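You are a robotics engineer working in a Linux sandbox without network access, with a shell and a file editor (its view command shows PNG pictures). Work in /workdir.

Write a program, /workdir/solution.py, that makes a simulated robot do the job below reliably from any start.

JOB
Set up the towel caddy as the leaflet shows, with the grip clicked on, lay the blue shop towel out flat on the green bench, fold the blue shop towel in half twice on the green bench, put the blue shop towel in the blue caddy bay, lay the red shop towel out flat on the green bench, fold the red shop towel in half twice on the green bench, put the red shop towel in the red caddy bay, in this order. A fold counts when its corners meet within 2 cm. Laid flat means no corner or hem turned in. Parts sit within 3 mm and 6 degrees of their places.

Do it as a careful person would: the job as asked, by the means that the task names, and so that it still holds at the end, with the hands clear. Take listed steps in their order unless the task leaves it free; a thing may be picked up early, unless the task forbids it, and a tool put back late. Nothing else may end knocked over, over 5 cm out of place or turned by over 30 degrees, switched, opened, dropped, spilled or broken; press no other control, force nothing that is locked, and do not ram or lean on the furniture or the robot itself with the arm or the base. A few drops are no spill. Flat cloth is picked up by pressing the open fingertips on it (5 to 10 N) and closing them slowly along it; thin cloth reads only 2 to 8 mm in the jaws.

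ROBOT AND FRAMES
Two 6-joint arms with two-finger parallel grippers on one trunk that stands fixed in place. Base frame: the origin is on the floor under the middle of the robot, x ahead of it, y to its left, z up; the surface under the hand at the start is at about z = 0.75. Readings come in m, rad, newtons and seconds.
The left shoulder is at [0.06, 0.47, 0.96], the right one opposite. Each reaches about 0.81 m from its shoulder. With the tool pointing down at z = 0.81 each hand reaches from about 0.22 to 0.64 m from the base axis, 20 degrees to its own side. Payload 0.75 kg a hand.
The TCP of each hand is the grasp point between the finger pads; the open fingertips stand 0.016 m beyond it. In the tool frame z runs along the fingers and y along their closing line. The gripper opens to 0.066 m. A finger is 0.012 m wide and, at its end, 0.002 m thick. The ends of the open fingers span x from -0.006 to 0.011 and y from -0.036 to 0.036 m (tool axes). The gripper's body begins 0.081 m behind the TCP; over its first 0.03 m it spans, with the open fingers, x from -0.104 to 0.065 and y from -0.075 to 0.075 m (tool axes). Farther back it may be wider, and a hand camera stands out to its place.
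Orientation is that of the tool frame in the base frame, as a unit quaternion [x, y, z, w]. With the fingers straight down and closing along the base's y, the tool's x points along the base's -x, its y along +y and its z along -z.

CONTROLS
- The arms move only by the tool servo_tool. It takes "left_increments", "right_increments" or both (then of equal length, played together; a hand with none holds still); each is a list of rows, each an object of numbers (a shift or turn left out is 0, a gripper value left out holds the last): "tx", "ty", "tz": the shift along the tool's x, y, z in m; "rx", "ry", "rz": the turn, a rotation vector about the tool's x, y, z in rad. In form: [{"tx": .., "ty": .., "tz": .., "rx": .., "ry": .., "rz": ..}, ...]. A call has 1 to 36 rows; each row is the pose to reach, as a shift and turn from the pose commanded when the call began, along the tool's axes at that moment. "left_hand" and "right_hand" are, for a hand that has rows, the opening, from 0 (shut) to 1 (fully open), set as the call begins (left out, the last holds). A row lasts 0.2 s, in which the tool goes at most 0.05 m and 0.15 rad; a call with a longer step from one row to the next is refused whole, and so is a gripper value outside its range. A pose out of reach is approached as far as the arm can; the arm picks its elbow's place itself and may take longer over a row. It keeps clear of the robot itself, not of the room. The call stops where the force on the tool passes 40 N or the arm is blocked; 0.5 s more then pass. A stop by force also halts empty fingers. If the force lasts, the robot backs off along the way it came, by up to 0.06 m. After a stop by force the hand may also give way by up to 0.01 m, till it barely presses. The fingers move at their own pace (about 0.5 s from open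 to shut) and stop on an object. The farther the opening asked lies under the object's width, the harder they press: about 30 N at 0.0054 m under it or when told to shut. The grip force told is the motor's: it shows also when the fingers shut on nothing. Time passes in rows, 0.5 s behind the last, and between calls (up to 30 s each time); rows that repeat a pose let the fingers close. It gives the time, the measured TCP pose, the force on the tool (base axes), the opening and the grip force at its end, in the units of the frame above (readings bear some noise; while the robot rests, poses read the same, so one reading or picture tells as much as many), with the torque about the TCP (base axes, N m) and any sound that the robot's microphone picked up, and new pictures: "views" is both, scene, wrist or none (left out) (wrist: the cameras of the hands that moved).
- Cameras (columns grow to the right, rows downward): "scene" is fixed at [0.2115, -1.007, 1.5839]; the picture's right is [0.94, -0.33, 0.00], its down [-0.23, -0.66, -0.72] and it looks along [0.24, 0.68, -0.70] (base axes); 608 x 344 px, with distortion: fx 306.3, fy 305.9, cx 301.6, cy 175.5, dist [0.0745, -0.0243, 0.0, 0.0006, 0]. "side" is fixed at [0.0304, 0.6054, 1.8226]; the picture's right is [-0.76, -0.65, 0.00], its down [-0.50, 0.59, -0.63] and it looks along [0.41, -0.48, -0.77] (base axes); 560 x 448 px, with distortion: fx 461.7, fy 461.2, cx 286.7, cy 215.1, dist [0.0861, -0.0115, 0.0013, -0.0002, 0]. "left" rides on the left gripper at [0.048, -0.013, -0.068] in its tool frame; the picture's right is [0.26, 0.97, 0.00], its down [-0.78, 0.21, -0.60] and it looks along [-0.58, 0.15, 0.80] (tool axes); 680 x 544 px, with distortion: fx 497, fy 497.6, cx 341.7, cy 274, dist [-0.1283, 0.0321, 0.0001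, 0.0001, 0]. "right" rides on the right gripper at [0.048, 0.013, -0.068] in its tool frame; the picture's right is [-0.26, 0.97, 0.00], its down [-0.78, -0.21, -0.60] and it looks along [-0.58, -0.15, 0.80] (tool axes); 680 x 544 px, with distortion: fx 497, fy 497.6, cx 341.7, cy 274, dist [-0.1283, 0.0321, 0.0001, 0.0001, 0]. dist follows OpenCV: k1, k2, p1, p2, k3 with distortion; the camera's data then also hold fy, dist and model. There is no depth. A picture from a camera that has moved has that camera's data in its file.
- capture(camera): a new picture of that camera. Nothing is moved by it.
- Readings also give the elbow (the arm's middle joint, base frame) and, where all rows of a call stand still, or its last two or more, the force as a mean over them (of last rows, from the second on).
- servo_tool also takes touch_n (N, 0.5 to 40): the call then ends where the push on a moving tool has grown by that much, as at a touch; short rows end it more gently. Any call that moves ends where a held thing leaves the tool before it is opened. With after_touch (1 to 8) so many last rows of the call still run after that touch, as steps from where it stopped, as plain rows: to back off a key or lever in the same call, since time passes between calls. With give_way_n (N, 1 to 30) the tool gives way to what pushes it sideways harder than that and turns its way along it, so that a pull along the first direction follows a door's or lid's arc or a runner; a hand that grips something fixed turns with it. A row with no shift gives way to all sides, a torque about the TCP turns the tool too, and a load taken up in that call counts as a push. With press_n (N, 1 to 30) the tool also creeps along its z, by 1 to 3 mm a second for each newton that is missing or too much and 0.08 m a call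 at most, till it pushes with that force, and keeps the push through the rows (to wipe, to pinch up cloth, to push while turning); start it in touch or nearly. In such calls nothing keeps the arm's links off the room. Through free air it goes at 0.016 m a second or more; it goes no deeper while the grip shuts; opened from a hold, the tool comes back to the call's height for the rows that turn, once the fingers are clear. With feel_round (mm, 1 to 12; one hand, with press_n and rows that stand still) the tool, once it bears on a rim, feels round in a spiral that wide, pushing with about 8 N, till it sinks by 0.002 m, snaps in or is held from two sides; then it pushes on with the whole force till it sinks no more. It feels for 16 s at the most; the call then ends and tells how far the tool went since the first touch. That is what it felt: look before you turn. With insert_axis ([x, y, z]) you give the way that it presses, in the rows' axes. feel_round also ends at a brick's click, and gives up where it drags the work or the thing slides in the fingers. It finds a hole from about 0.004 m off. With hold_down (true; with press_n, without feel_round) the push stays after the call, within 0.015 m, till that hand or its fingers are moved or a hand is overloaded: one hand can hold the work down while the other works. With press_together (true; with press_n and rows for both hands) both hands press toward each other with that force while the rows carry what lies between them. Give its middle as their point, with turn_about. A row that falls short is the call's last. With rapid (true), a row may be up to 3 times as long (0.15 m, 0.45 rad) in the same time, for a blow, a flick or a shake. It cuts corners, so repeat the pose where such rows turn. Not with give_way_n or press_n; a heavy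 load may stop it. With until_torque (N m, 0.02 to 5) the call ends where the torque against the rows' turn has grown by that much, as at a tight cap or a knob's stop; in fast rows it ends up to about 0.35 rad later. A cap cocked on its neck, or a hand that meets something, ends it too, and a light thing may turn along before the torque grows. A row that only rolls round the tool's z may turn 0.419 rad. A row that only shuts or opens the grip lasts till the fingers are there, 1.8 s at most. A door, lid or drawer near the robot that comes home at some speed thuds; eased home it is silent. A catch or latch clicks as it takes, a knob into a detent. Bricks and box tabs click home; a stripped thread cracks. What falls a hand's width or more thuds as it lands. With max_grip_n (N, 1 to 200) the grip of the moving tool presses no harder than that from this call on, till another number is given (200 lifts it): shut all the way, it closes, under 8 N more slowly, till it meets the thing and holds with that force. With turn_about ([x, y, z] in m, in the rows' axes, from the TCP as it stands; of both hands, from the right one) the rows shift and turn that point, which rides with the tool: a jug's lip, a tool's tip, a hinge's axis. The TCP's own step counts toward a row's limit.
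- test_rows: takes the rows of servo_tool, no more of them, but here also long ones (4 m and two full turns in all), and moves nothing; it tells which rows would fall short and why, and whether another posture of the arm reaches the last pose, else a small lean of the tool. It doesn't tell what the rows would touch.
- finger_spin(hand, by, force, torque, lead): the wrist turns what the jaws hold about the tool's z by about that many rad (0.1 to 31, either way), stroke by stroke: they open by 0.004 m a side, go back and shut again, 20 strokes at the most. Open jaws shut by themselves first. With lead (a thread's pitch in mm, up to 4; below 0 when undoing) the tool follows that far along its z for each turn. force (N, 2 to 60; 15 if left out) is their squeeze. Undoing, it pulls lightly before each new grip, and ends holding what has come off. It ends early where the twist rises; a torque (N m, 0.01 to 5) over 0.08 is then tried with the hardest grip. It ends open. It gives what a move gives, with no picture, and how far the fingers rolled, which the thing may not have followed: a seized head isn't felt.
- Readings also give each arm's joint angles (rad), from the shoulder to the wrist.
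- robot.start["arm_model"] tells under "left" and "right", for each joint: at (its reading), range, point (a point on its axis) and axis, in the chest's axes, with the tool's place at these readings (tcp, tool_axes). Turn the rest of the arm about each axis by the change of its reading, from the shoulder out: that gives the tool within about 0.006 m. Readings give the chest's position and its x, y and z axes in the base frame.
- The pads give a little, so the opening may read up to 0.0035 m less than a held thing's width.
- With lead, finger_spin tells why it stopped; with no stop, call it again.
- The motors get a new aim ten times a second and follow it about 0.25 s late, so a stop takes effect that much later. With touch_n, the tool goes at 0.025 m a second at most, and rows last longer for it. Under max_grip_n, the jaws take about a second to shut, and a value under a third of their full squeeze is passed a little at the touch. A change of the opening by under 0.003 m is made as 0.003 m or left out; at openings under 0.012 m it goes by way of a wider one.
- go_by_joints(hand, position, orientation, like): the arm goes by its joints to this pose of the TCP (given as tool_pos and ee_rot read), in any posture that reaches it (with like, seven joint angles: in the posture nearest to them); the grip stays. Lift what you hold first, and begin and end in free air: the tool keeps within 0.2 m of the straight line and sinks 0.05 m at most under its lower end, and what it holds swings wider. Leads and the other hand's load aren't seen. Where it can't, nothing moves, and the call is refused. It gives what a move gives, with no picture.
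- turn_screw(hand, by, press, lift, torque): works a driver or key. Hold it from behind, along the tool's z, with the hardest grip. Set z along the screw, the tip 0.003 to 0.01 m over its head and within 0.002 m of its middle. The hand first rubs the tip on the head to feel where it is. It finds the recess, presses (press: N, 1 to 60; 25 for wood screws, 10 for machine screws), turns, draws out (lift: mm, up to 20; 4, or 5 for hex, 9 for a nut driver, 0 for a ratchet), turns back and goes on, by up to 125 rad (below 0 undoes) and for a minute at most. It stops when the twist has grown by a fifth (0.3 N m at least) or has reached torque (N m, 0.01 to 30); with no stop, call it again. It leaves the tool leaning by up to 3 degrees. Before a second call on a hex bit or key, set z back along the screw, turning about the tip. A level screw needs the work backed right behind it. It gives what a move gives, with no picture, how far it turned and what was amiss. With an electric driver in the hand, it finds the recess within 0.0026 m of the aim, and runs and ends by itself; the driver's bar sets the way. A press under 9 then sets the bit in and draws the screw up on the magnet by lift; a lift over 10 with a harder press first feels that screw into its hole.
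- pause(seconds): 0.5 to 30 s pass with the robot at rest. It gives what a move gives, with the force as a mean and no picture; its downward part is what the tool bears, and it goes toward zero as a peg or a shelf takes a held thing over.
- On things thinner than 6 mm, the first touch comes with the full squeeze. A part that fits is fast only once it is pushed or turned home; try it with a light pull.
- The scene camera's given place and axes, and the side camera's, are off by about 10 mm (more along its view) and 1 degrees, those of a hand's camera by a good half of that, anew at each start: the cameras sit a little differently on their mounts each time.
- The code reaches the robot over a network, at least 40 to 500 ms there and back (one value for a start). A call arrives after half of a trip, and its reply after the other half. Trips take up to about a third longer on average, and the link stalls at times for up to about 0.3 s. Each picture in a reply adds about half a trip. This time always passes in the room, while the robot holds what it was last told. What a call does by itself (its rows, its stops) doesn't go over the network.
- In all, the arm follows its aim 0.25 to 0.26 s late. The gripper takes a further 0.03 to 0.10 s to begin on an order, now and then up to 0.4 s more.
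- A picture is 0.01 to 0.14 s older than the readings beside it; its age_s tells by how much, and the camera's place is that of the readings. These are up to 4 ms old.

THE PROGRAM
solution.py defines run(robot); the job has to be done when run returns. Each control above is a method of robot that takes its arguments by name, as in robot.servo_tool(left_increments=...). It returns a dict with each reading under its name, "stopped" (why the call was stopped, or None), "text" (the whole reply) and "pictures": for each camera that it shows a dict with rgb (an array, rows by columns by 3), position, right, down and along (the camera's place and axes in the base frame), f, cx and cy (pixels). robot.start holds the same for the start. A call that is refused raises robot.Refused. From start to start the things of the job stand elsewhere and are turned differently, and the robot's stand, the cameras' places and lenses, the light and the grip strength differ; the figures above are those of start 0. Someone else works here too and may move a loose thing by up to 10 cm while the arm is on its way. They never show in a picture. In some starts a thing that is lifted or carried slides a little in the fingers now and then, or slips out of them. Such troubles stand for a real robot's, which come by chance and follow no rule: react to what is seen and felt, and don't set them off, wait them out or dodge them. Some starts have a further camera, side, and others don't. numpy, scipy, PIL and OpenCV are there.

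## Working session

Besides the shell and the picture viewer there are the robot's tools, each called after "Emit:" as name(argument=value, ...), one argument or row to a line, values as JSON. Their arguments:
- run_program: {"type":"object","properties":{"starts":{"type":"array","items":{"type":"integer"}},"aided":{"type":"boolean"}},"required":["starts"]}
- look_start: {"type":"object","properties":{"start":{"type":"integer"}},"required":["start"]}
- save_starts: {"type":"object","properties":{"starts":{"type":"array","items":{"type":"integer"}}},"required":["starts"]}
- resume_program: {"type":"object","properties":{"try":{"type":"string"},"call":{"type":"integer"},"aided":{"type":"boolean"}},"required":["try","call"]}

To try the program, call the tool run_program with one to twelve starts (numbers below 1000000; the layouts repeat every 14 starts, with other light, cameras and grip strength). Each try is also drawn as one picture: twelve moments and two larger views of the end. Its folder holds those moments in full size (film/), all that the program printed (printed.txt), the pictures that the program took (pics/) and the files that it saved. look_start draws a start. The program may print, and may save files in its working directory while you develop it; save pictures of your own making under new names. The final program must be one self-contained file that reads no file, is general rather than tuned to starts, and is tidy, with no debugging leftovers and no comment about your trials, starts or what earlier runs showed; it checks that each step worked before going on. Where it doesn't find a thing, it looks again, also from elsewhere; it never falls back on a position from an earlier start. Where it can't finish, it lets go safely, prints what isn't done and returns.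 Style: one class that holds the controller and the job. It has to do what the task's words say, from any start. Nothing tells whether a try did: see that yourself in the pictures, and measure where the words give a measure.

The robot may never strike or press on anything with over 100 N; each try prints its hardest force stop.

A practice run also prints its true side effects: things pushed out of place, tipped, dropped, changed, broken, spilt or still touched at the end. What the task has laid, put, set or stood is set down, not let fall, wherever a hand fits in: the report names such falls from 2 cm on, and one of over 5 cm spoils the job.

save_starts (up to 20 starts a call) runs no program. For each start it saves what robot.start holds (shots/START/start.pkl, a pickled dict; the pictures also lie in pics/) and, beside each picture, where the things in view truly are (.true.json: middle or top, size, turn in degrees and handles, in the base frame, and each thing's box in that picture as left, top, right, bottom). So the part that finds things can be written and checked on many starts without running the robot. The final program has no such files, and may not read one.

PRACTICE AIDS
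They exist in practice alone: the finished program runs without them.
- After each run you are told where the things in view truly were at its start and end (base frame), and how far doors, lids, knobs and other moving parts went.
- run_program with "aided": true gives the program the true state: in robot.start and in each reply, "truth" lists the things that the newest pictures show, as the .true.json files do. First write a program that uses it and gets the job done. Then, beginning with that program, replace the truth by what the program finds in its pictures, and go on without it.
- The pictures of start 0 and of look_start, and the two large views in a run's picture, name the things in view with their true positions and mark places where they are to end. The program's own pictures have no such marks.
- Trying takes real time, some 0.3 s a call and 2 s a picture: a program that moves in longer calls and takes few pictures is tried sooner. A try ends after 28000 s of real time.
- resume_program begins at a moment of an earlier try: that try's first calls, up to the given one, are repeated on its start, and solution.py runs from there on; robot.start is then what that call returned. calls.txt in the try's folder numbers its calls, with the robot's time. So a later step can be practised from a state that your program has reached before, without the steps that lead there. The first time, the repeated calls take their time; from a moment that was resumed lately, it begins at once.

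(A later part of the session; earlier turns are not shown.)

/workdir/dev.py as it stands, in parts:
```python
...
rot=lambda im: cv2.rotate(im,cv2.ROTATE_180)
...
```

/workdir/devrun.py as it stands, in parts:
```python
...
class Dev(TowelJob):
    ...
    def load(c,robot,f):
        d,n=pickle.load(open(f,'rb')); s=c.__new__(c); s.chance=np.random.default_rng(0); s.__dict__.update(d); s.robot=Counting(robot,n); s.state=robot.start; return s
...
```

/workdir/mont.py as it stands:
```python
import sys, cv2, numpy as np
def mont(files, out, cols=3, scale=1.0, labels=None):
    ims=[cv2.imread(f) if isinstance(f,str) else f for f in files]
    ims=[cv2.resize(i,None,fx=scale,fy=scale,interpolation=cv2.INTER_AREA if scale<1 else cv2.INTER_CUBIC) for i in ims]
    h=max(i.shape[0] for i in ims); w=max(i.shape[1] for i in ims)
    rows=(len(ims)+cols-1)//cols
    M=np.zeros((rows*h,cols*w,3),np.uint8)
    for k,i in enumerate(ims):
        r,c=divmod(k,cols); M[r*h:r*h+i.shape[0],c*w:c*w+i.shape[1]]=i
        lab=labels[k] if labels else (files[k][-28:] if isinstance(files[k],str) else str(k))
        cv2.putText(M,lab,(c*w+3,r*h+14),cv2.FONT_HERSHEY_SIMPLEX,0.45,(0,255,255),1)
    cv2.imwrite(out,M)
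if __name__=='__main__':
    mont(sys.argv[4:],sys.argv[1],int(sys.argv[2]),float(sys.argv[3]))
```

View /workdir/v/a.png

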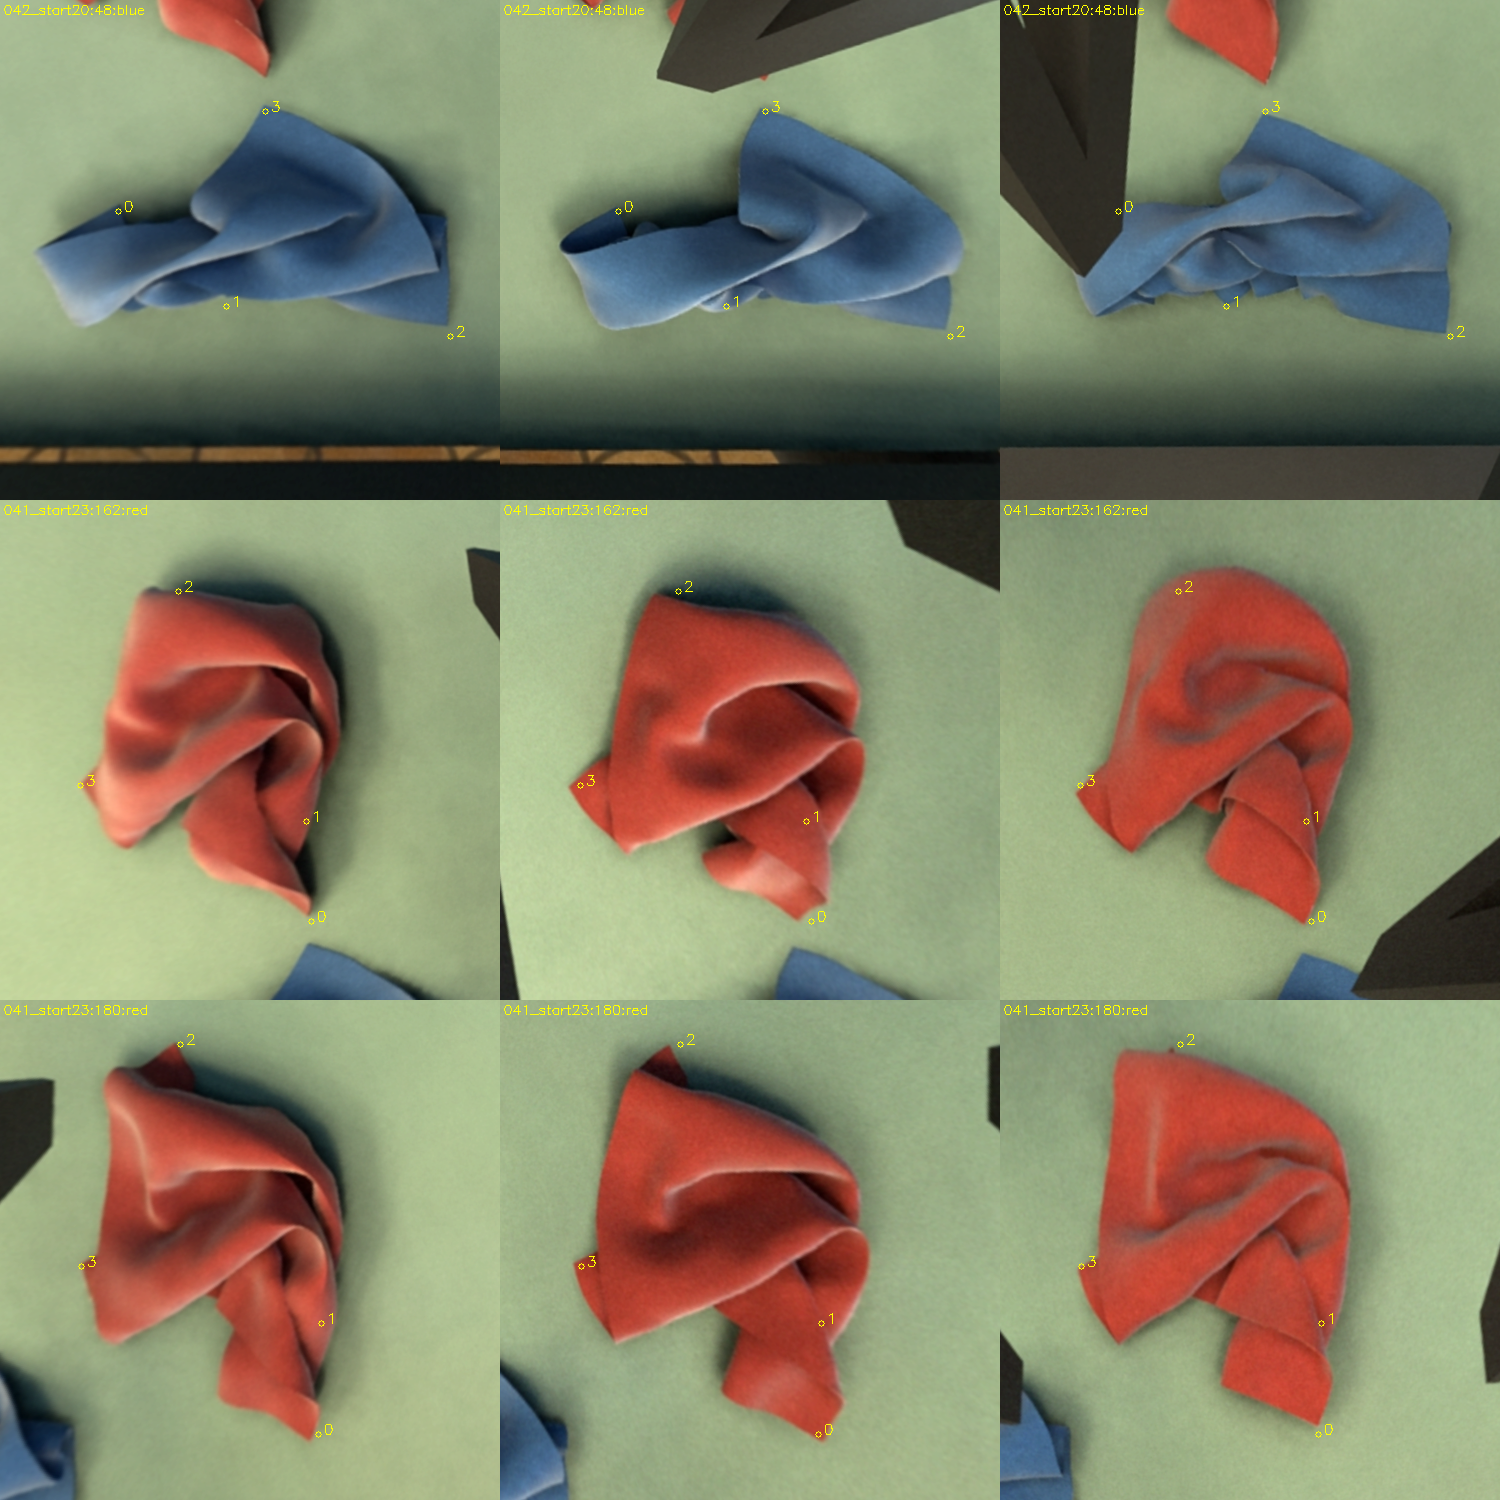

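```bash
cd /workdir && cat src/p3_vision.py src/p4_calib.py
```

```text
    # ---------------------------------------------------------------------- vision

    @staticmethod
    def read_camera(picture):
        axes = np.array([picture["right"], picture["down"], picture["along"]]).T
        return np.array(picture["position"]), Rotation.from_matrix(axes).as_matrix()

    @staticmethod
    def white_balance(rgb):
        """Channel gains that give the bench its standard colour and brightness."""
        a, b, light = chroma(rgb, 2)
        bench = (light > 55) & (a > -0.34) & (a < 0.12) & (b > -0.45) & (b < -0.06) & (a + b < -0.22)
        if bench.sum() < 3000:
            return np.ones(3, np.float32)
        gains = np.exp([-0.13 - np.median(a[bench]), 0, -0.25 - np.median(b[bench])])
        return (gains * 120 / np.median(rgb[..., 1][bench])).astype(np.float32)

    @staticmethod
    def classify(rgb):
        """A mask for each kind of colour, and for what may lie beside each colour of part."""
        a, b, light = chroma(rgb)
        lit = light > 30
        masks = dict(red=(a > 0.55) & (a + b > 0.2) & lit, blue=(b > 0.06) & (a < -0.08) & (b - a > 0.2) & (b > -0.35 * a) & lit,
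                     wood=(a > 0.1) & (b < -0.33) & (a + b < 0) & lit, light=light > 70,
                     dark=(light < 62) & (np.abs(a - 0.02) < 0.22) & (np.abs(b + 0.1) < 0.24),
                     green=(a < 0) & (a + b < -0.18) & (b < 0.1) & (light > 18))
        masks["brown"] = (a > 0.33) & (a + b < 0) & ~masks["red"]
        masks["grey"] = ((np.abs(a - 0.03) < 0.17) & (b > -0.36) & (b < 0.14) & (a + b > -0.25) & (light < 125)
                         | (light < 46) & (np.abs(a) < 0.3))
        masks.update({"not " + part.colour: ~masks[part.colour] & ~masks["dark"] for part in PARTS})
        return {kind: mask * np.uint8(255) for kind, mask in masks.items()}

    def make_view(self, hand, picture):
        """A hand camera's picture with its calibrated pose and its colour masks."""
        arm = self.arms[hand]
        tool = compose(arm.base, compose(self.read_camera(picture), invert(arm.read_mount)))
        motors = self.inverse(hand, tool, self.joints(hand) - arm.offset)[0]
        rgb = picture["rgb"] * arm.gains
        lens = np.array([[picture["f"], 0, picture["cx"]], [0, picture.get("fy", picture["f"]), picture["cy"]],
                         [0, 0, 1]])
        dist = np.array(picture.get("dist", [0.0] * 5))
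        masks = self.classify(rgb)
        masks["seen"] = 255 - self.finger_shadow(lens, dist, arm.mount, self.width(hand), rgb.shape[:2])
        return self.update(SimpleNamespace(hand=hand, motors=motors, width=self.width(hand), lens=lens, dist=dist,
                                           rgb=np.clip(cv2.GaussianBlur(rgb, (0, 0), 0.6) + 0.5, 0, 255).astype(np.uint8),
                                           masks=masks))

    @staticmethod
    def finger_shadow(lens, dist, mount, width, shape):
        """The pixels that the hand's own fingers hide."""
        mask = np.zeros(shape, np.uint8)
        for side in (-1, 1):
            outline = [(x, side * (width / 2 + y), z) for z, xs, ys in (
                (0.017, (-0.002, 0.0095), (-0.001, 0.003)), (-0.03, (-0.019, 0.019), (-0.001, 0.024)),
                (-0.055, (-0.028, 0.022), (-0.001, 0.034))) for x in xs for y in ys]
            edges = np.concatenate([np.linspace(a, b, 6) for a, b in itertools.combinations(outline, 2)])
            pixels = project(SimpleNamespace(lens=lens, dist=dist), mount, edges)
            cv2.fillConvexPoly(mask, cv2.convexHull(np.clip(pixels, -3000, 3000).astype(np.int32)), 255)
        return mask

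    def look(self, hand):
        return self.make_view(hand, self.robot.capture(camera=hand)["pictures"][hand])

    def vantage(self, hand, target, distance, slant):
        """A reachable pose whose camera looks at the target, or None.

        slant is the camera's wished offset from above the target, as a share of its height.
        """
        arm = self.arms[hand]
        wished, easy = -unit([*slant, 1]), unit(target - at((0.34, 0.6 * arm.points[1][1]), 0.3))
        for share in np.linspace(0, 1, 11):
            along, options = unit(wished + share * (easy - wished)), []
            for spin in np.arange(-3, 3.1, 0.3):
                right = unit(np.cross(heading(spin), along))
                rotation = np.array([right, np.cross(along, right), along]).T
                pose = compose((target - distance * along, rotation), invert(arm.mount))
                q = self.posture(hand, pose, 0.15) if self.clear_of_room(pose) and pose[0][0] > 0.2 else None
                if q is not None and abs(q[5]) < 2.6 and abs(q[3]) < 1.3:
                    options.append((abs(q[3]) + 0.3 * abs(q[5]), pose))
            if options:
                return min(options, key=lambda option: option[0])[1]
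        return None

    @staticmethod
    def clear_of_room(pose):
        """Whether the gripper's body and camera keep off the bench, the leaflet and the side table."""
        x, y, z = np.vstack([body_of(pose), fingertips_of(pose)]).T
        return not ((z[:8] < BENCH_Z + 0.012).any() or (x > 0.8).any() or (y < -0.63).any()
                    or ((x > 0.64 + 0.45 * (z - BENCH_Z)) & (y < -0.15) & (z < 1.04)).any())

    @staticmethod
    def trace(view, camera, line, reach):
        """Seeks a model edge across its projection. Returns its points, their pixels and normals."""
        pixels = project(view, camera, line.points)
        tangent = unit(project(view, camera, line.points + 1e-3 * line.tangent) - pixels)
        normal = tangent[:, ::-1] * [-1, 1]
        normal *= np.sign(((project(view, camera, line.points + 1e-3 * line.outward) - pixels)
                           * normal).sum(1))[:, None]
        steps = np.arange(-reach - 5, reach + 5.1, 0.5)
        across = pixels[:, None] + normal[:, None] * steps[:, None]
        count, rows = len(steps) - 20, np.arange(len(pixels))
        inside, outside = (sample(view.masks[kind], across) for kind in (line.inside, line.outside))
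        colour = sample(view.rgb, across)
        contrast = np.linalg.norm(colour[:, 12:12 + count] - colour[:, 8:8 + count], axis=2)
        fits = np.minimum(np.mean([inside[:, k:k + count] for k in range(1, 7)], 0),
                          np.mean([outside[:, k:k + count] for k in range(14, 20)], 0)) > 0.75
        if line.inside == line.outside:
            fits &= contrast > 6
        best = np.argmax(fits * contrast * (1 - 0.5 * np.abs(steps[10:-10]) / reach), 1)
        found = fits[rows, best] & ((line.points - camera[0]) @ camera[1][:, 2] > 0.03)
        window = colour[rows[:, None], best[:, None] + np.arange(4, 17)]
        window = window - window[:, :2].mean(1, keepdims=True)
        change = window[:, -2:].mean(1, keepdims=True)
        share = np.clip((window * change).sum(2) / ((change * change).sum(2) + 1e-6), 0, 1)
        shift = steps[best + 10] + (6.5 - share.sum(1)) / 2
        return line.points[found], (pixels + normal * shift[:, None])[found], normal[found]

    def fit_model(self, view, thing, model, reaches, spread):
        """Fits a thing's world pose to the edges in a view.

        model gives the edges seen from a point in the thing's frame; spread says how far each of the
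        six freedoms (in the thing's frame) may differ from the guess.
        """
        prior = np.diag(1 / np.square(spread))
        step, camera = np.zeros(6), compose(invert(thing), view.camera)

        def seen_from(step):
            return compose(invert((step[:3], turn(step[3:]))), camera)

        for reach in reaches:
            traced = [self.trace(view, seen_from(step), line, reach) for line in model(seen_from(step)[0])]
            points, pixels, normals = map(np.concatenate, zip(*traced))
            if len(points) < 10:
                return None

            def misses(step):
                return ((project(view, seen_from(step), points) - pixels) * normals).sum(1)

            for scale in np.maximum(reach / np.array([2, 4, 8, 8]), 0.6):
                miss = misses(step)
                slopes = np.array([misses(step + 1e-5 * axis) - miss for axis in np.eye(6)]).T / 1e-5
                weighted = slopes.T / (1 + (miss / scale) ** 2) / max(scale, 1) ** 2
                step = step - np.linalg.solve(weighted @ slopes + prior, weighted @ miss + prior @ step)
        camera, good = seen_from(step), np.abs(misses(step)) < 1.2
        slopes = np.array([((project(view, nudge(camera, 1e-5 * axis), points) - project(view, camera, points))
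                            * normals).sum(1)[good] for axis in np.eye(6)]) / 1e-5
        return SimpleNamespace(pose=compose(thing, (step[:3], turn(step[3:]))), camera=camera, view=view,
                               support=int(good.sum()), traced=len(points), information=slopes @ slopes.T)

    @staticmethod
    def caddy_edges(eye):
        """The floor labels and the caddy's outline against the bench."""
        lines = []
        for colour, middle in LABELS.items():
            for side in (-1, 1):
                u, v = middle + side * 0.025, side * 0.055
                lines.append(edge((u, -0.055, 0.0067), (u, 0.055, 0.0067), (side, 0, 0), colour, "wood"))
                lines.append(edge((middle - 0.025, v, 0.0067), (middle + 0.025, v, 0.0067), (0, side, 0),
                                  colour, "wood", 0.003))
        for side in (-1, 1):
            v, z = side * CADDY_V, RIM * (side * eye[1] < CADDY_V)
            lines.append(edge((-CADDY_U, v, z), (CADDY_U, v, z), (0, side, 1 if z else -1), "wood", "green", 0.006))
            for end in (-1, 1):
                u, z = end * CADDY_U, RIM * (end * eye[0] < CADDY_U)
                lines.append(edge((u, side * 0.035, z), (u, v, z), (end, 0, 1 if z else -1), "wood", "green"))
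        return lines

    @staticmethod
    def part_edges(part, eye, any_colour=False):
        """The part's silhouette, seen from a point in its frame."""
        ring = np.array([(0, v, z) for v, z in part.outline] + [(0, -v, z) for v, z in part.outline[::-1]])
        normals = unit(np.cross(np.roll(ring, -1, 0) - ring, [1, 0, 0]))
        facing = ((eye - ring) * normals).sum(1) > 0
        half, corners, lines = np.array([part.thick / 2, 0, 0]), [], []
        for k, (start, end) in enumerate(zip(ring, np.roll(ring, -1, 0))):
            corners += [(start + side * half, end + side * half, normals[k] + [side, 0, 0]) for side in (-1, 1)
                        if facing[k] != (side * eye[0] > half[0])]
            if facing[k] != facing[k - 1]:
                corners.append((start - half, start + half, normals[k] + normals[k - 1]))
        for start, end, outward in corners:
            along = unit(end - start)
            grazing = unit(np.cross(along, start - eye))
            shift = part.rounded * (grazing * np.sign(grazing @ outward) - outward)
            lines.append(edge(start + shift + part.rounded * along, end + shift - part.rounded * along, outward,
                              *(("seen", "seen") if any_colour else (part.colour, "not " + part.colour)), 0.002))
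        return lines

    @staticmethod
    def finger_edges(width):
        """The outline of the fingers' ends, in the tool frame."""
        lines = []
        for side in (-1, 1):
            front, back = (np.array([x, side * (width / 2 - 0.0002), 0.0154]) for x in (-0.0011, 0.0088))
            heel = back + [0, side * 0.0018, 0]
            lines += [edge(front, back + [0, side * 0.0002, 0.0003], (0, 0, 1), "dark", "light", 0.0008),
                      edge(front, front + [-0.0126, side * 0.0035, -0.035], (-1, 0, 0), "dark", "light", 0.002),
                      edge(heel, heel + [0.004, side * 0.0087, -0.02], (0.3, side * 0.3, 1), "dark", "light", 0.0015)]
        return lines

    # ----------------------------------------------------------------- calibration

    def park(self, hand):
        if np.linalg.norm(self.pose(hand)[0] - PARKED[hand]) > 0.02:
            self.jump(hand, (np.array(PARKED[hand]), hand_down(0.0)))

    @staticmethod
    def search_caddy(view):
        """The rough pose that best matches the caddy's colours, anywhere on the bench."""
        step, points = 0.006, grid((0.0, -0.9), (1.0, 0.7), 0.006, 0.02)
        pixels = pixels_of(view, points)
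        maps = {kind: sample(view.masks[kind], pixels) for kind in ("wood", "green", "red", "blue")}
        maps["tray"] = maps["wood"] - maps["green"]
        x, y = np.mgrid[-44:45, -44:45] * step
        best = (-np.inf,)
        for yaw in np.arange(-3.1, 3.2, 0.07):
            u, v = x * np.cos(yaw) + y * np.sin(yaw), y * np.cos(yaw) - x * np.sin(yaw)
            beyond = np.maximum(np.abs(u) - CADDY_U, np.abs(v) - CADDY_V)
            kernels = {"tray": 2.0 * (beyond < 0) - (beyond < 0.03)}
            kernels.update({colour: 2.0 * (np.abs(u - middle) < 0.025) * (np.abs(v) < 0.055)
                            for colour, middle in LABELS.items()})
            score = sum(cv2.filter2D(maps[kind], -1, kernel) for kind, kernel in kernels.items())
            best = max(best, (float(score.max()), int(score.argmax()), yaw))
        return at(points.reshape(-1, 3)[best[1]], 0), turn([0, 0, best[2]])

    def sight_caddy(self, view, guess, doubt=0.025):
        """The best fit of the caddy's edges near a guessed pose, or None."""
        starts = [compose(guess, (doubt * np.array([u, v, 0]), np.eye(3)))
                  for u, v in ((0, 0), (1, 0), (-1, 0), (0, 1), (0, -1))[:5 if doubt else 1]]
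        fits = [self.fit_model(view, start, self.caddy_edges, (30, 16, 8, 4, 3)[0 if doubt else 2:],
                               [0.03] * 3 + [0.1] * 3) for start in starts]
        return max((fit for fit in fits if fit and fit.support > 70), key=lambda fit: fit.support, default=None)

    def sight_fingers(self, view):
        """The camera's pose in the tool frame, from the fingers' outline. None if that is unclear."""
        fit = self.fit_model(view, view.tool, lambda eye: self.finger_edges(view.width), (80, 50, 30, 16, 8, 4, 3),
                             [0.01] * 3 + [0.02] * 3)
        return fit if fit and fit.support > max(50, 0.85 * fit.traced) else None

    def solve_calibration(self, sights, finger_sights):
        """Joint offsets, camera mounts, shoulder poses and the caddy's place that explain the fits.

        Returns each sight's misfit in standard deviations.
        """
        def whitener(fit, floor):
            covariance = 0.15 * np.linalg.inv(fit.information + np.eye(6)) + np.diag(np.repeat(floor, 3) ** 2)
            return np.linalg.cholesky(np.linalg.inv(covariance)).T

        def misfits(x):
            for arm, own in zip(self.arms.values(), (x[:17], x[17:34])):
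                tilt = turn([own[15], own[16], 0])
                arm.offset, arm.mount, arm.lost = own[:6], nudge(arm.read_mount, own[6:12]), True
                arm.base = (own[12:15] + arm.points[1] - tilt @ arm.points[1], tilt)
            self.caddy = (at(guess[0][:2] + x[34:36], 0), turn([0, 0, bearing(guess[1][:, 0]) + x[36]]))
            rows = []
            for fit, weight in zip(sights + finger_sights, weights):
                arm = self.arms[fit.view.hand]
                camera = arm.mount
                if len(rows) < len(sights):
                    tool = self.forward(fit.view.hand, fit.view.motors + arm.offset)[0]
                    camera = compose(invert(self.caddy), compose(tool, camera))
                rows.append(weight @ gap(fit.camera, camera))
            return np.r_[np.concatenate(rows), x / spread]

        guess = sights[0].pose
        weights = [whitener(fit, (0.0003, 0.001)) for fit in sights]
        weights += [whitener(fit, (0.0002, 0.002)) for fit in finger_sights]
        spread = np.r_[np.tile(CALIBRATION_SPREAD, 2), 0.05, 0.05, 0.2]
        x = least_squares(misfits, np.zeros(37), x_scale=spread, max_nfev=6).x
        x = least_squares(misfits, x, x_scale=spread, loss="soft_l1", f_scale=3, max_nfev=8).x
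        return np.sqrt((misfits(x)[:6 * len(sights)].reshape(-1, 6) ** 2).mean(1))

    def find_caddy(self):
        """Looks over the bench from high up till the caddy shows."""
        for x, y, yaw in ((0.30, -0.38, 0), (0.32, -0.25, -30), (0.36, -0.42, 40), (0.30, -0.15, 30)):
            self.jump("right", (np.array([x, y, 1.08]), hand_down(np.radians(yaw), np.radians(-25))))
            view = self.look("right")
            sight = self.sight_caddy(view, self.search_caddy(view))
            if sight and sight.support > 180:
                return sight
        raise JobError("the caddy is not to be seen")

    def update(self, view):
        """The view with its poses brought up to the present calibration."""
        arm = self.arms[view.hand]
        view.tool = self.forward(view.hand, view.motors + arm.offset)[0]
        view.camera = compose(view.tool, arm.mount)
        return view

    def calibrate(self):
        """Learns where hands and cameras truly are, from many views of the caddy."""
        self.park("left")
        for _ in range(3):
            sights, fingers = [self.find_caddy()], []
            views, self.caddy = [sights[0].view], sights[0].pose
            for hand, rows in CADDY_VIEWS.items():
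                for row in rows:
                    if self.try_jump(hand, (at(self.caddy[0], 0) + row[:3], hand_down(*np.radians(row[3:])))):
                        views.append(self.look(hand))
                        sights += filter(None, [self.sight_caddy(views[-1], self.caddy)])
                        fingers += filter(None, [self.sight_fingers(views[-1])])
                        misfit = self.solve_calibration(sights, fingers)
                        if misfit.max() > 5:
                            sights.pop(int(np.argmax(misfit)))
                            self.solve_calibration(sights, fingers)
                self.park(hand)
            sights = list(filter(None, [self.sight_caddy(self.update(view), self.caddy, 0) for view in views]))
            misfit = self.solve_calibration(sights, fingers)
            hands = [fit.view.hand for fit, miss in zip(sights, misfit) if miss < 3.5]
            self.log("calibration", len(views), [fit.support for fit in sights], len(fingers), misfit)
            if all(hands.count(hand) > 3 and any(fit.view.hand == hand for fit in fingers) for hand in HANDS) \
                    and len(hands) > 0.75 * len(views):
                return
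        raise JobError("the hands could not be calibrated")
```

```bash
cd /workdir && cat src/p5_caddy.py; cat dry2.py
```

```text
    # ----------------------------------------------------------------------- caddy

    def view_caddy(self, u, v, distance, yaw, pitch):
        """The right hand's view of a place in the caddy's frame, or None where it has no way there."""
        mount = self.arms["right"].mount
        rotation = hand_down(np.radians(yaw), np.radians(pitch)) @ mount[1]
        pose = compose(self.caddy, compose(((u, v, 0.03) - distance * rotation[:, 2], rotation), invert(mount)))
        return self.look("right") if self.clear_of_room(pose) and self.try_jump("right", pose) else None

    def place_caddy(self, pose):
        self.caddy = (at(pose[0], 0), turn([0, 0, bearing(pose[1][:, 0])]))

    def track_caddy(self, view, reaches=(16, 8, 4, 3)):
        """Brings the caddy's place up to date from a view. Tells whether enough of it showed."""
        fit = self.fit_model(view, self.caddy, self.caddy_edges, reaches, [0.003, 0.003, 1e-5, 1e-4, 1e-4, 0.01])
        if not fit or fit.support < max(40, 0.6 * fit.traced):
            return False
        self.place_caddy(fit.pose)
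        return True

    def survey(self, places):
        """Views of places in and round the caddy, with the caddy's own place checked first."""
        for _ in range(3):
            views = list(filter(None, (self.view_caddy(*place) for place in places)))
            sights = [sight for view in views for sight in [self.sight_caddy(view, self.caddy, 0)] if sight]
            sight = max(sights, key=lambda sight: sight.support, default=None)
            if sight and sight.support > 90 and self.track_caddy(sight.view):
                return views
            self.place_caddy(self.find_caddy().pose)
        raise JobError("the caddy is not to be seen")

    def sight_part(self, part, view, guess, spread, reaches=(24, 12, 6, 4, 3), any_colour=False):
        """The fit of a part near a guessed pose, with the share of its silhouette that was found."""
        fit = self.fit_model(view, guess, lambda eye: self.part_edges(part, eye, any_colour), reaches, spread)
        if fit:
            points = np.concatenate([line.points for line in self.part_edges(part, fit.camera[0])])
            in_sight = sample(view.masks["seen"], project(view, fit.camera, points)[None]).sum()
            fit.share = fit.support / max(in_sight, 0.5 * len(points))
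        return fit

    def resight_part(self, part, view, guess, spread, wide):
        """The fit of a part that is most likely still at the guess; it is sought widely only if that fits better."""
        near = self.sight_part(part, view, guess, np.divide(spread, 5), (7, 4, 3))
        far = self.sight_part(part, view, guess, spread, (wide, wide // 2, 8, 4, 3))
        return far if far and far.share > max(0.55, near.share + 0.25 if near else 0) else near

    @staticmethod
    def colour_on(part, view, pose):
        """How much of the part's top has the part's colour, if it is at this pose; None if that is out of sight."""
        (half, _), (_, height) = part.outline[-2:]
        top = [(u * part.thick, v * half, height - 0.005) for u in (-0.25, 0, 0.25) for v in np.linspace(-0.75, 0.75, 9)]
        pixels = project(view, compose(invert(pose), view.camera), top)[None]
        seen = sample(view.masks["seen"], pixels)
        return (seen * sample(view.masks[part.colour], pixels)).sum() / seen.sum() if seen.mean() > 0.4 else None

    def search_part(self, part, views):
        """Rough poses at which the views show the part standing."""
        step, height, length = 0.002, part.outline[1][1], 2 * part.outline[0][0]
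        points = grid((0.16, -0.66), (0.72, 0.1), step, FLOOR + height)
        votes = []
        for view in views:
            pixels = pixels_of(view, points)
            vote = sample(view.masks["seen"], pixels) * (2 * sample(view.masks[part.colour], pixels) - 1)
            if part.colour in LABELS:
                drop = (view.camera[0][2] - BENCH_Z - FLOOR) / (view.camera[0][2] - points[0, 0, 2])
                behind = (view.camera[0] + drop * (points - view.camera[0]) - self.caddy[0]) @ self.caddy[1]
                vote[(np.abs(behind[..., 0] - LABELS[part.colour]) < 0.028) & (np.abs(behind[..., 1]) < 0.058)
                     & (vote > 0)] = 0.3
            votes.append(vote)
        least = np.min(votes, 0)
        shape = np.where(least < -0.5, -1, np.max(votes, 0)).astype(np.float32)
        x, y = np.mgrid[-55:56, -55:56] * step
        yaws, scores = bearing(self.caddy[1][:, 0]) + np.arange(-15, 15) * np.pi / 30, []
        for yaw in yaws:
            beyond = np.maximum(np.abs(x * np.cos(yaw) + y * np.sin(yaw)) - part.thick / 2,
                                np.abs(y * np.cos(yaw) - x * np.sin(yaw)) - length / 2)
            core, ring = beyond < 0, (beyond > 0.002) & (beyond < 0.01)
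            scores.append(cv2.filter2D(shape, -1, core / core.sum() - 0.7 * ring / ring.sum()))
        score, best, poses = np.max(scores, 0), np.argmax(scores, 0), []
        for _ in range(3):
            k = np.unravel_index(score.argmax(), score.shape)
            inside = (np.abs((points[k] - self.caddy[0]) @ self.caddy[1])[:2] < [CADDY_U, CADDY_V]).all()
            poses.append((at(points[k], FLOOR * inside), turn([0, 0, yaws[best[k]]])))
            score[np.linalg.norm(points - points[k], axis=2) < 0.02] = -1
        return poses

    def find_part(self, part):
        """The pose at which the part stands."""
        for places in SURVEYS:
            views = self.survey(places)
            guesses = self.search_part(part, views)
            if part is DIVIDER:
                guesses.append(compose(self.caddy, placed(*SPARE_SLOT)))
            fits = [self.sight_part(part, view, guess, STANDING) for guess in guesses for view in views]
            self.log(part.name, "find", [fit and round(float(fit.share), 2) for fit in fits])
            fits = [fit for fit in fits if fit and all(
                colour is None or colour > 0.6 for colour in (self.colour_on(part, view, fit.pose) for view in views))]
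            best = max(fits, key=lambda fit: fit.share, default=None)
            self.log(part.name, "best", best and self.rel(best.pose))
            if best and best.share > 0.4:
                return best.pose
        raise JobError(f"the {part.name} is not to be seen")

    @staticmethod
    def grasp_of(part):
        """The tool's pose on the part, in the part's frame."""
        return fingertips_at((0, 0, part.hold), hand_down(0.0 if part.by_ends else np.pi / 2, part.pitch))

    @staticmethod
    def play_of(part):
        """The freedoms in which a held part may lie off its place between the fingers."""
        return np.array([1, 0, 1, 0, 1, 0] if part.by_ends else [0, 1, 1, 1, 0, 0])

    def holds(self, part):
        size = 2 * part.outline[0][0] if part.by_ends else part.thick
        return abs(self.width("right") - size + 0.001) < 0.003

    def pick_part(self, part, pose, fixed):
        """Takes the part and lifts it clear of the caddy's rim. Tells whether it is held.

        fixed says that the part sits in the caddy's slots or on its wall, and so goes with the caddy.
        """
        grasp, inside = self.grasp_of(part), compose(invert(self.caddy), pose)
        self.jump("right", raised(compose(pose, grasp), 0.12))
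        self.move({"right": raised(compose(pose, grasp), 0.06)}, grip={"right": 1.0})
        view = self.look("right")
        if fixed:
            if not self.track_caddy(view) and part is DIVIDER:
                return False
            pose = compose(self.caddy, inside)
        else:
            fit = self.resight_part(part, view, pose, STANDING, 24)
            self.log("hover", fit and (fit.share, fit.support, self.rel(fit.pose)))
            if fit and fit.share > 0.6:
                pose = fit.pose
            elif not fit or fit.share < 0.2 or (self.colour_on(part, view, pose) or 0) < 0.8:
                return False
        goal = compose(pose, grasp)
        self.move({"right": raised(goal, 0.035)}, grip={"right": 1.0 if part.by_ends else (part.thick + 0.016) / JAW})
        self.move({"right": goal}, speed=0.08, rest=1)
        self.hold(["right"], grip={"right": 0.0}, max_grip_n=200)
        self.log("shut", self.width("right"), self.rel(compose(self.pose("right"), invert(grasp))))
        shift = gap(placed(), compose(grasp, compose(invert(self.pose("right")), pose)))
        self.held = compose(invert(grasp), nudge(placed(), shift * self.play_of(part)))
        if self.holds(part):
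            self.move({"right": raised(goal, RIM + 0.005)}, speed=0.08)
        return self.holds(part)

    def part_at(self, part, u=0.0, v=0.0, z=0.0, lean=0.0):
        """The tool's pose that has the held part this far off its seat."""
        offset = (np.add(part.seat, (u, v, z)), turn([0, lean, 0]))
        return compose(compose(self.caddy, offset), invert(self.held))

    @staticmethod
    def hide_part(part, view, pose):
        """Blanks the part out of the view's colour masks."""
        body = [(u * (part.thick / 2 + 0.002), side * (v + 0.002), z + 0.002 * np.sign(z - 0.001))
                for v, z in part.outline for u in (-1, 1) for side in (-1, 1)]
        pixels = np.clip(project(view, compose(invert(pose), view.camera), body), -3000, 3000)
        for mask in view.masks.values():
            cv2.fillConvexPoly(mask, cv2.convexHull(pixels.astype(np.int32)), 0)

    def carry_part(self, part):
        """Brings the held part over its seat, by way of a look at the caddy and at the part in the fingers."""
        u, v, z = compose(invert(self.caddy), compose(self.pose("right"), self.held))[0] - part.seat
        crossing = part.by_ends and (part.pause != 0 or u * part.seat[0] < -0.8 * part.seat[0] ** 2)
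        over = max(z, (0.105 if crossing else RIM + 0.012) - part.seat[2], part.entry + 0.02)
        self.move({"right": [self.part_at(part, u, v, over), self.part_at(part, part.pause, 0, over)]}, speed=0.15)
        view = self.look("right")
        spread = np.where(self.play_of(part), [0.003] * 3 + [0.08] * 3, [0.0001] * 3 + [0.001] * 3)
        fit = self.resight_part(part, view, compose(view.tool, self.held), spread, 48)
        self.log("held", fit and (fit.share, fit.support, fit.traced, gap(placed(), compose(invert(compose(view.tool, self.held)), fit.pose)) * 1000))
        if fit and fit.share > 0.55:
            self.held = compose(invert(view.tool), fit.pose)
        self.hide_part(part, view, compose(view.tool, self.held))
        before = self.caddy
        tracked = self.track_caddy(view)
        self.log("track", tracked, gap(before, self.caddy) * 1000)
        self.move({"right": [self.part_at(part, z=over), self.part_at(part, part.beside, 0, part.entry + 0.018, part.lean)]},
                  speed=0.1)
        self.move({"right": self.part_at(part, part.beside, 0, part.entry + 0.003, part.lean)}, speed=0.025)

    def insert_part(self, part, aside):
        """Feels the held part into its place: it sways across the caddy, slides along it and straightens up.

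        Tells whether it went in.
        """
        beside, lean, push = part.beside, part.lean, part.feel
        rim, ledge = part.entry - 0.002, part.entry - part.notch - 0.0006
        keys = [(0, beside, 0, rim + 0.004, lean, 0), (3, beside, 0, rim, lean, 1)]
        keys += [(5 + 2 * k, beside, sway, rim, lean, 2) for k, sway in enumerate((0.002, -0.002, 0.0013, -0.001, 0))]
        keys += [(15, beside, 0, ledge, lean, push), (21, -beside, 0, ledge, lean, push),
                 (26, -0.5 * beside, 0, ledge - 0.001, 0, push), (27, -0.4 * beside, 0, ledge - 0.001, 0, push),
                 (31, 0, 0, ledge - 0.008, 0, 1), (32, 0, 0, ledge - 0.008, 0, 1)]
        marks, *columns = zip(*keys)
        u, v, z, lean, push = (np.interp(np.arange(1, marks[-1] + 1), marks, column) for column in columns)
        path = [self.part_at(part, *row) for row in zip(u, v + aside, z, lean)]
        for rows in (slice(0, 15), slice(15, None)):
            stopped = self.follow({"right": path[rows]}, forces={"right": np.outer(push[rows], -UP)})
            short = self.pose("right")[0][2] - path[rows][-1][0][2]
            self.log("entered", stopped, short * 1000, self.state["right_contact_force"], self.width("right"))
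            if stopped or short > (0.002 if rows.start else 0.004) or not self.holds(part):
                return False
        return True

    def press(self, force):
        """Pushes straight down with growing force, till something clicks. Tells whether it did."""
        (x, y, _), rotation = self.arms["right"].goal
        for push in range(4, force + 1, 4):
            pose = (np.array([x, y, self.pose("right")[0][2] - 0.001]), rotation)
            stopped = self.follow({"right": [pose] * 2}, forces={"right": -push * UP})
            self.log("press", push, self.rel((fingertips_of(self.pose("right")), self.caddy[1]))[0], self.state["right_contact_force"])
            clicked = "heard" in self.state["text"]
            if stopped or clicked:
                break
        self.follow({"right": [self.pose("right")]})
        return clicked

    def push_home(self, part):
        """Pushes on the part's top with the shut fingers. Tells whether it clicked."""
        top = np.add(part.seat, (0, 0, part.outline[-1][1] + 0.004))
        pose = compose(self.caddy, fingertips_at(top, hand_down(0.0, part.pitch)))
        self.move({"right": at(self.pose("right")[0], top[2] + 0.04)})
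        self.move({"right": raised(pose, 0.02)}, grip={"right": 0.0})
        self.move({"right": pose}, speed=0.06)
        return self.press(part.push)

    def fit_part(self, part):
        """Puts the held part in its place and lets go of it. Tells whether it clicked."""
        for aside in (0.0, 0.0, 0.003, -0.003, 0.006, -0.006):
            self.carry_part(part)
            if not self.holds(part):
                return False
            if self.insert_part(part, aside):
                break
            self.move({"right": self.pose("right")[0] + 0.025 * UP}, speed=0.08)
        else:
            raise JobError(f"the {part.name} does not go into its place")
        self.move({"right": self.part_at(part, 0, aside, 0.005 if part.by_ends else 0.002)}, speed=0.05)
        clicked = not part.by_ends and self.press(part.push)
        self.hold(["right"], grip={"right": 1.0 if part.by_ends else (part.thick + 0.02) / JAW})
        return self.push_home(part) if part.by_ends else clicked

    def check_seat(self, part):
        """Looks at the part's place. Tells whether the part is there, and whether it sits right."""
        self.move({"right": at(self.pose("right")[0], 0.15)}, grip={"right": max(self.arms["right"].opening, 0.1)})
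        self.hold(["right"], grip={"right": 1.0})
        view = self.survey([part.view])[0]
        seat = compose(self.caddy, placed(*part.seat))
        fit = self.sight_part(part, view, seat, [0.0003, 0.002, 0.002, 0.05, 0.005, 0.005], (8, 5, 4), True)
        colour = self.colour_on(part, view, seat) or 0
        off = gap(placed(), compose(invert(seat), fit.pose)) if fit else np.ones(6)
        self.log("seated", part.name, colour, fit and (fit.share, fit.support), off * 1000)
        return colour > 0.25, colour > 0.25 and fit.share > 0.55 and abs(off[2]) < 0.0025 and abs(off[3]) < 0.05

    def install(self, part):
        there = False
        for _ in range(6):
            if there and part is GRIP:
                clicked = self.push_home(part)
            else:
                pose = compose(self.caddy, raised(placed(*part.seat), 0.005)) if there else self.find_part(part)
                parked = np.abs(compose(invert(self.caddy), pose)[0] - SPARE_SLOT).max() < 0.006 and part is DIVIDER
                pose = compose(self.caddy, placed(*SPARE_SLOT)) if parked else pose
                clicked = self.pick_part(part, pose, there or parked) and self.fit_part(part)
                self.hold(["right"], grip={"right": min(1.0, (self.width("right") + 0.012) / JAW)})
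            there, right = self.check_seat(part)
            if clicked and there if part is GRIP else right:
                return
        raise JobError(f"the {part.name} is not in its place")

    def set_up_caddy(self):
        for part in PARTS:
            self.install(part)
            self.mark(part)

"""kinematic dry run of the cloth code with a drawn towel"""
import sys,os,pickle,json,shutil; sys.path.insert(0,'/workdir')
src=open('/workdir/dry.py').read().split("shutil.rmtree")[0]; ARGS=sys.argv[1:]; sys.argv=sys.argv[:1]; exec(src)
from devrun import *
for a in ARGS: exec(a)
class Dry2(Dry):
    def capture(s,camera):
        o=super().capture(camera); p=o['pictures'][camera]; o['truth']=None
        v=SimpleNamespace(lens=np.array([[p['f'],0,p['cx']],[0,p['fy'],p['cy']],[0,0,1]]),dist=np.array(p['dist']))
        im=np.zeros((544,680,3),np.uint8); im[:]=(105,120,93)
        P=np.concatenate([np.linspace(a,b,20) for a,b in zip(s.poly,np.roll(s.poly,-1,0))])
        cv2.fillPoly(im,[np.clip(project(v,TowelJob.read_camera(p),P)*16,-50000,50000).astype(np.int32)],(55,90,128),cv2.LINE_AA,4); p['rgb']=im; return o
def sq(x0,x1,y0,y1): return np.array([[x1,y0,.751],[x1,y1,.751],[x0,y1,.751],[x0,y0,.751]])
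class D(Dev):
    def truth(s,tag):
        if tag=='laid':
            x=fingertips_of(s.pose('left'))[0]; w=np.ptp(R.poly[:,1])/2; way=TUNE.ways[int(w<.1)][0]
            R.poly=sq(*sorted([x,x-way*.13]),-.015-w,-.015+w)
        if tag=='in bay': R.poly=(sq(-.17,-.03,-.07,.07)-[0,0,.75])@s.caddy[1].T+s.caddy[0]
    def slide_towel(s,T,p,g,a):
        s.pending=(R.poly-p)@turn(a*UP).T+g; return super().slide_towel(T,p,g,a)
    def find_towel(s,*a):
        R.poly=s.__dict__.pop('pending',R.poly); return super().find_towel(*a)
    def lay_out(s,h):
        super().lay_out(h); R.poly=sq(.29,.56,-.152,.122) if len(h)==2 else np.array([[.54,0,.751],[.3,.08,.751],[.2,-.02,.751],[.3,-.08,.751]])
    def mark(s,x): pass
    def survey(s,P): return [s.view_caddy(*p) or print('NO VIEW',p) for p in P]
    def track_caddy(s,v): return True
shutil.rmtree('/tmp/dry',ignore_errors=True); os.makedirs('/tmp/dry'); os.chdir('/tmp/dry')
for poly in ([[.38,.222],[.33,.25],[.31,.33],[.265,.32],[.27,.19],[.245,.17],[.245,.111],[.3,.111],[.35,.16]],):
    R=Dry2(); R.poly=np.c_[poly,np.full(len(poly),.751)]; s=D(Counting(R))
    for a in s.arms.values(): a.gains=np.ones(3,np.float32)
    try:
        s.caddy=(at((.417,-.388),0),turn([0,0,.07])); s.put_away('blue')
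    except Exception: s.log(traceback.format_exc())
print(''.join(l[:200].rstrip()+'\n' for l in open('log.txt') if 'MISS' not in l and 'unmoved' not in l and '~^' not in l))
```

```bash
cd /workdir && awk -F'[][ ]' '$2>=88 && $2<=135' runs/041_start22/log.txt | grep -v -E 'press|saved' | cut -c1-210 | head -40; echo ======; awk -F'[][ ]' '$2>=118 && $2<=200' runs/041_start27/log.txt | grep -v -E 'saved|press' | cut -c1-210 | head -60
```

```text
[91 160s] red clip find [0.83, 0.92, 0.58, 0.92, 0.47, 0.32]
[91 160s] red clip best [[-41.6, -0.1, 5.9], [-0.0, -0.0, 0.1]]
[94 165s] hover [1.0, 100, [[-41.5, -0.6, 5.9], [-0.0, -0.1, 0.2]]]
[97 170s] shut 0.0489 [[-39.8, -1.1, 5.9], [-0.0, 0.1, -0.0]]
[100 174s] held [1.0, 81, 84, [0.719, 0.000843, -0.079, -0.00694, -4.5, 0.00273]]
[100 174s] track True [0.448, -1.0, 0.0, 0.0, 0.0, -1.2]
[103 184s] entered None -0.434 [3.4, 1.8, 9.6] 0.0489
[104 189s] entered None -4.7 [0.5, 0.3, 5.2] 0.0489
[117 206s] seated red clip 0.843 [0.31, 31] [0.0276, -0.0717, 2.8, -59.1, 0.0592, 2.6]
[123 216s] shut 0.0505 [[201.4, -0.8, 19.7], [0.0, 0.3, -0.1]]
[126 220s] held [0.28, 21, 55, [-0.786, -0.0, 0.408, -0.00234, -2.4, 0.00446]]
[126 220s] track True [-0.51, -0.145, 0.0, 0.0, 0.0, -0.143]
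[129 230s] entered None 4.5 [-0.4, 0.4, 12.5] 0.0504
[132 234s] held [0.291, 22, 57, [-0.858, -0.0, 0.262, -0.00501, -1.1, 0.00489]]
[132 234s] track True [0.121, 0.203, 0.0, 0.0, 0.0, 0.665]
[135 244s] entered None 4.7 [-8.2, 0.2, 13.4] 0.0504
======
[121 196s] seated grip 1.0 [1.0, 112] [0.379, -0.0182, 0.673, -2.7, -0.541, 0.406]
[125 199s] red clip find [0.82, 0.93, 0.55, 0.34, 0.52, 0.38]
[125 199s] red clip best [[-41.7, -0.1, 5.9], [-0.0, -0.0, 0.1]]
[128 203s] hover [0.907, 73, [[-41.4, -0.2, 5.9], [-0.0, -0.0, 0.5]]]
[131 208s] shut 0.0488 [[-41.3, -0.1, 4.8], [-0.1, -0.1, 0.5]]
[134 212s] held [1.1, 83, 85, [0.154, 0.00691, 0.435, -0.000863, -5.1, -0.0288]]
[134 212s] track False [0.0, 0.0, 0.0, 0.0, 0.0, 0.0]
[137 221s] entered None -0.291 [4.7, 0.9, 10.1] 0.0488
[138 225s] entered None -3.2 [4.9, 0.6, 4.9] 0.0488
[151 239s] seated red clip 1.0 [0.98, 98] [0.319, -0.754, -0.421, -3.5, -0.193, -3.1]
[155 243s] blue clip find [None, 0.66, None, 0.42, None, 0.29]
[155 243s] blue clip best [[-138.2, -0.9, 6.0], [-0.0, -0.0, 0.1]]
[158 246s] hover [0.74, 74, [[-137.9, 0.1, 6.0], [-0.0, -0.0, -0.1]]]
[161 251s] shut 0.0488 [[-137.4, 0.8, 4.9], [-0.1, -0.1, -0.0]]
[164 254s] held [0.675, 56, 62, [-0.455, 0.00141, 0.407, -0.0104, 2.2, 0.0275]]
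[164 254s] track True [0.32, 0.311, 0.0, 0.0, 0.0, 2.1]
[167 262s] entered None -0.21 [7.5, 0.7, 13.2] 0.0488
[168 266s] MISS None {'right': [5.0, 1.0, 4.0]}
[168 266s] entered None 3.9 [3.0, 1.3, 9.4] 0.0488
[171 268s] held [0.56, 43, 59, [4.0, 0.00694, 3.3, -0.142, -73.8, 0.743]]
[171 268s] track True [-3.8, 0.348, 0.0, 0.0, 0.0, 3.2]
[174 276s] entered None 1.0 [4.4, -0.7, 21.6] 0.0488
[175] TEXT ['stopped in row 17 (right hand): the force on the tool passed its limit at 40 N (the readings are from after the stop); the commanded pose is now the measured one']
[175 280s] MISS stopped in row 17 (right hand): the force on the tool passed its limit at 40 N (the readings are from after the stop); the commanded pose is now the measured one {'right': [5.0, 1.0, 8.0]}
[175 280s] entered stopped in row 17 (right hand): the force on the tool passed its limit at 40 N (the readings are from after the stop); the commanded pose is now the measured one 7.8 [3.4, -0.9, 3.0] 0.0488
[179 283s] held [0.426, 26, 47, [0.0524, -0.000575, 1.1, -0.00323, 24.5, 0.0132]]
[179 283s] track True [0.256, -0.00381, 0.0, 0.0, 0.0, -0.72]
[182 290s] entered None -1.3 [1.4, 1.2, 9.7] 0.0488
[183 295s] entered None -0.646 [3.4, 2.2, 7.3] 0.0488
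[185] TEXT ['stopped in row 1 (right hand): the force on the tool passed its limit at 42 N (the readings are from after the stop); the commanded pose is now the measured one']
```

```bash
cd /workdir && awk -F'[][ ]' '$2>=104 && $2<=162' runs/041_start22/log.txt | grep -v -E 'saved|held|track' | cut -c1-170 | head -24; echo ======; awk -F'[][ ]' '$2>=184 && $2<=225' runs/041_start27/log.txt | grep -v -E 'saved' | cut -c1-170 | head -16; echo; grep -h -E 'entered|seated .* clip' runs/041_start{15,16,19,20,21,23,26}/log.txt | awk '{ if ($3=="entered") printf "%s ", $5; else print $4,$5,$7,$8,$11,$12}' | cut -c1-150
cat > t21.py <<'E'
from dev import *
ims=[];labs=[]
for run,ns in (('041_start22',(100,117,120,126)),('041_start27',(164,171,179,196))):
    fs=sorted(glob.glob(f'runs/{run}/views/*.pkl'))
    for n in ns:
        f=min(fs,key=lambda f:abs(int(f[-7:-4])-n)); v=pickle.load(open(f,'rb'))[0]; ims.append(rot(np.clip(v.rgb[:,:,::-1]*1.3,0,255).astype(np.uint8))); labs.append(run+' '+f[-7:-4])
mont(ims,'v/a.png',4,.62,labs)
E
python3 t21.py
```

```text
[104 189s] entered None -4.7 [0.5, 0.3, 5.2] 0.0489
[110 197s] press 4 [202.9, 0.5, 60.1] [-22.0, -2.5, 9.5]
[111 198s] press 8 [203.3, 0.4, 59.5] [18.8, 3.9, 21.6]
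[117 206s] seated red clip 0.843 [0.31, 31] [0.0276, -0.0717, 2.8, -59.1, 0.0592, 2.6]
[123 216s] shut 0.0505 [[201.4, -0.8, 19.7], [0.0, 0.3, -0.1]]
[129 230s] entered None 4.5 [-0.4, 0.4, 12.5] 0.0504
[135 244s] entered None 4.7 [-8.2, 0.2, 13.4] 0.0504
[141 258s] entered None 4.0 [0.9, -0.5, 12.1] 0.0504
[147 272s] MISS None {'right': [1.0, 1.0, 5.0]}
[147 272s] entered None 5.5 [4.2, 1.3, 14.1] 0.0503
[153 286s] entered None 4.0 [-8.0, -1.9, 12.4] 0.0503
[159 300s] MISS None {'right': [1.0, 1.0, 6.0]}
[159 300s] entered None 5.8 [3.6, 1.3, 13.1] 0.0501
[160 302s] CADDY FAILED the red clip does not go into its place
======
[185] TEXT ['stopped in row 1 (right hand): the force on the tool passed its limit at 42 N (the readings are from after the stop); the commanded pose is now the measured 
[190 303s] press 4 [-203.5, -0.3, 56.8] [4.3, 2.2, 7.8]
[191 304s] press 8 [-204.0, -1.4, 53.0] [3.4, 3.4, 7.5]
[201 320s] seated blue clip 0.386 [0.44, 44] [-0.026, 0.119, 1.3, 42.9, -1.4, -0.404]
[207 330s] shut 0.0 [[-202.9, 0.3, 18.7], [-0.2, -0.1, -0.1]]
[212 337s] seated blue clip 0.39 [0.44, 44] [-0.0258, 0.0338, 0.987, 37.3, -1.7, -0.379]
[218 347s] shut 0.0 [[-203.7, 1.0, 19.7], [0.1, 0.1, -0.0]]
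[223 354s] seated blue clip 0.43 [0.41, 41] [-0.0482, 0.0352, 1.2, 39.7, -1.1, -0.628]

0.0223 -1.8 -0.521 -1.7 2.5 -4.0 red clip [1.0, 100] -0.629, -6.4,
-0.529 -0.569 blue clip [0.94, 94] 0.769, 0.956,
0.136 -1.4 -0.69 -2.2 -0.486 -4.0 red clip [1.0, 100] 0.0154, -6.7,
-0.757 -0.688 blue clip [0.83, 83] 0.886, 10.3,
-2.6 -1.8 -0.176 -1.9 -0.129 -4.3 red clip [0.99, 99] -0.00882, -5.2,
-0.869 -0.502 blue clip [0.92, 92] 0.588, 5.4,
-0.0565 -2.5 -0.497 -2.3 7.1 -0.638 -3.4 red clip [0.91, 91] 0.273, -4.8,
-0.332 -0.108 blue clip [0.9, 90] 0.737, 0.0179,
0.447 -1.8 -0.973 -1.9 -0.437 -4.2 red clip [1.0, 100] 0.0551, -2.3,
-0.75 -0.67 blue clip [0.83, 83] 0.807, 6.9,
-1.0 -1.9 0.0294 -1.9 -0.259 -3.5 red clip [1.0, 100] 0.0263, -8.6,
0.866 -0.431 blue clip [0.8, 80] 0.827, 2.9,
0.194 -2.5 0.0417 -1.2 -0.474 -1.5 red clip [0.96, 96] 0.669, -5.2,
-0.701 -0.361 blue clip [0.91, 91] 0.752, 5.0,
```

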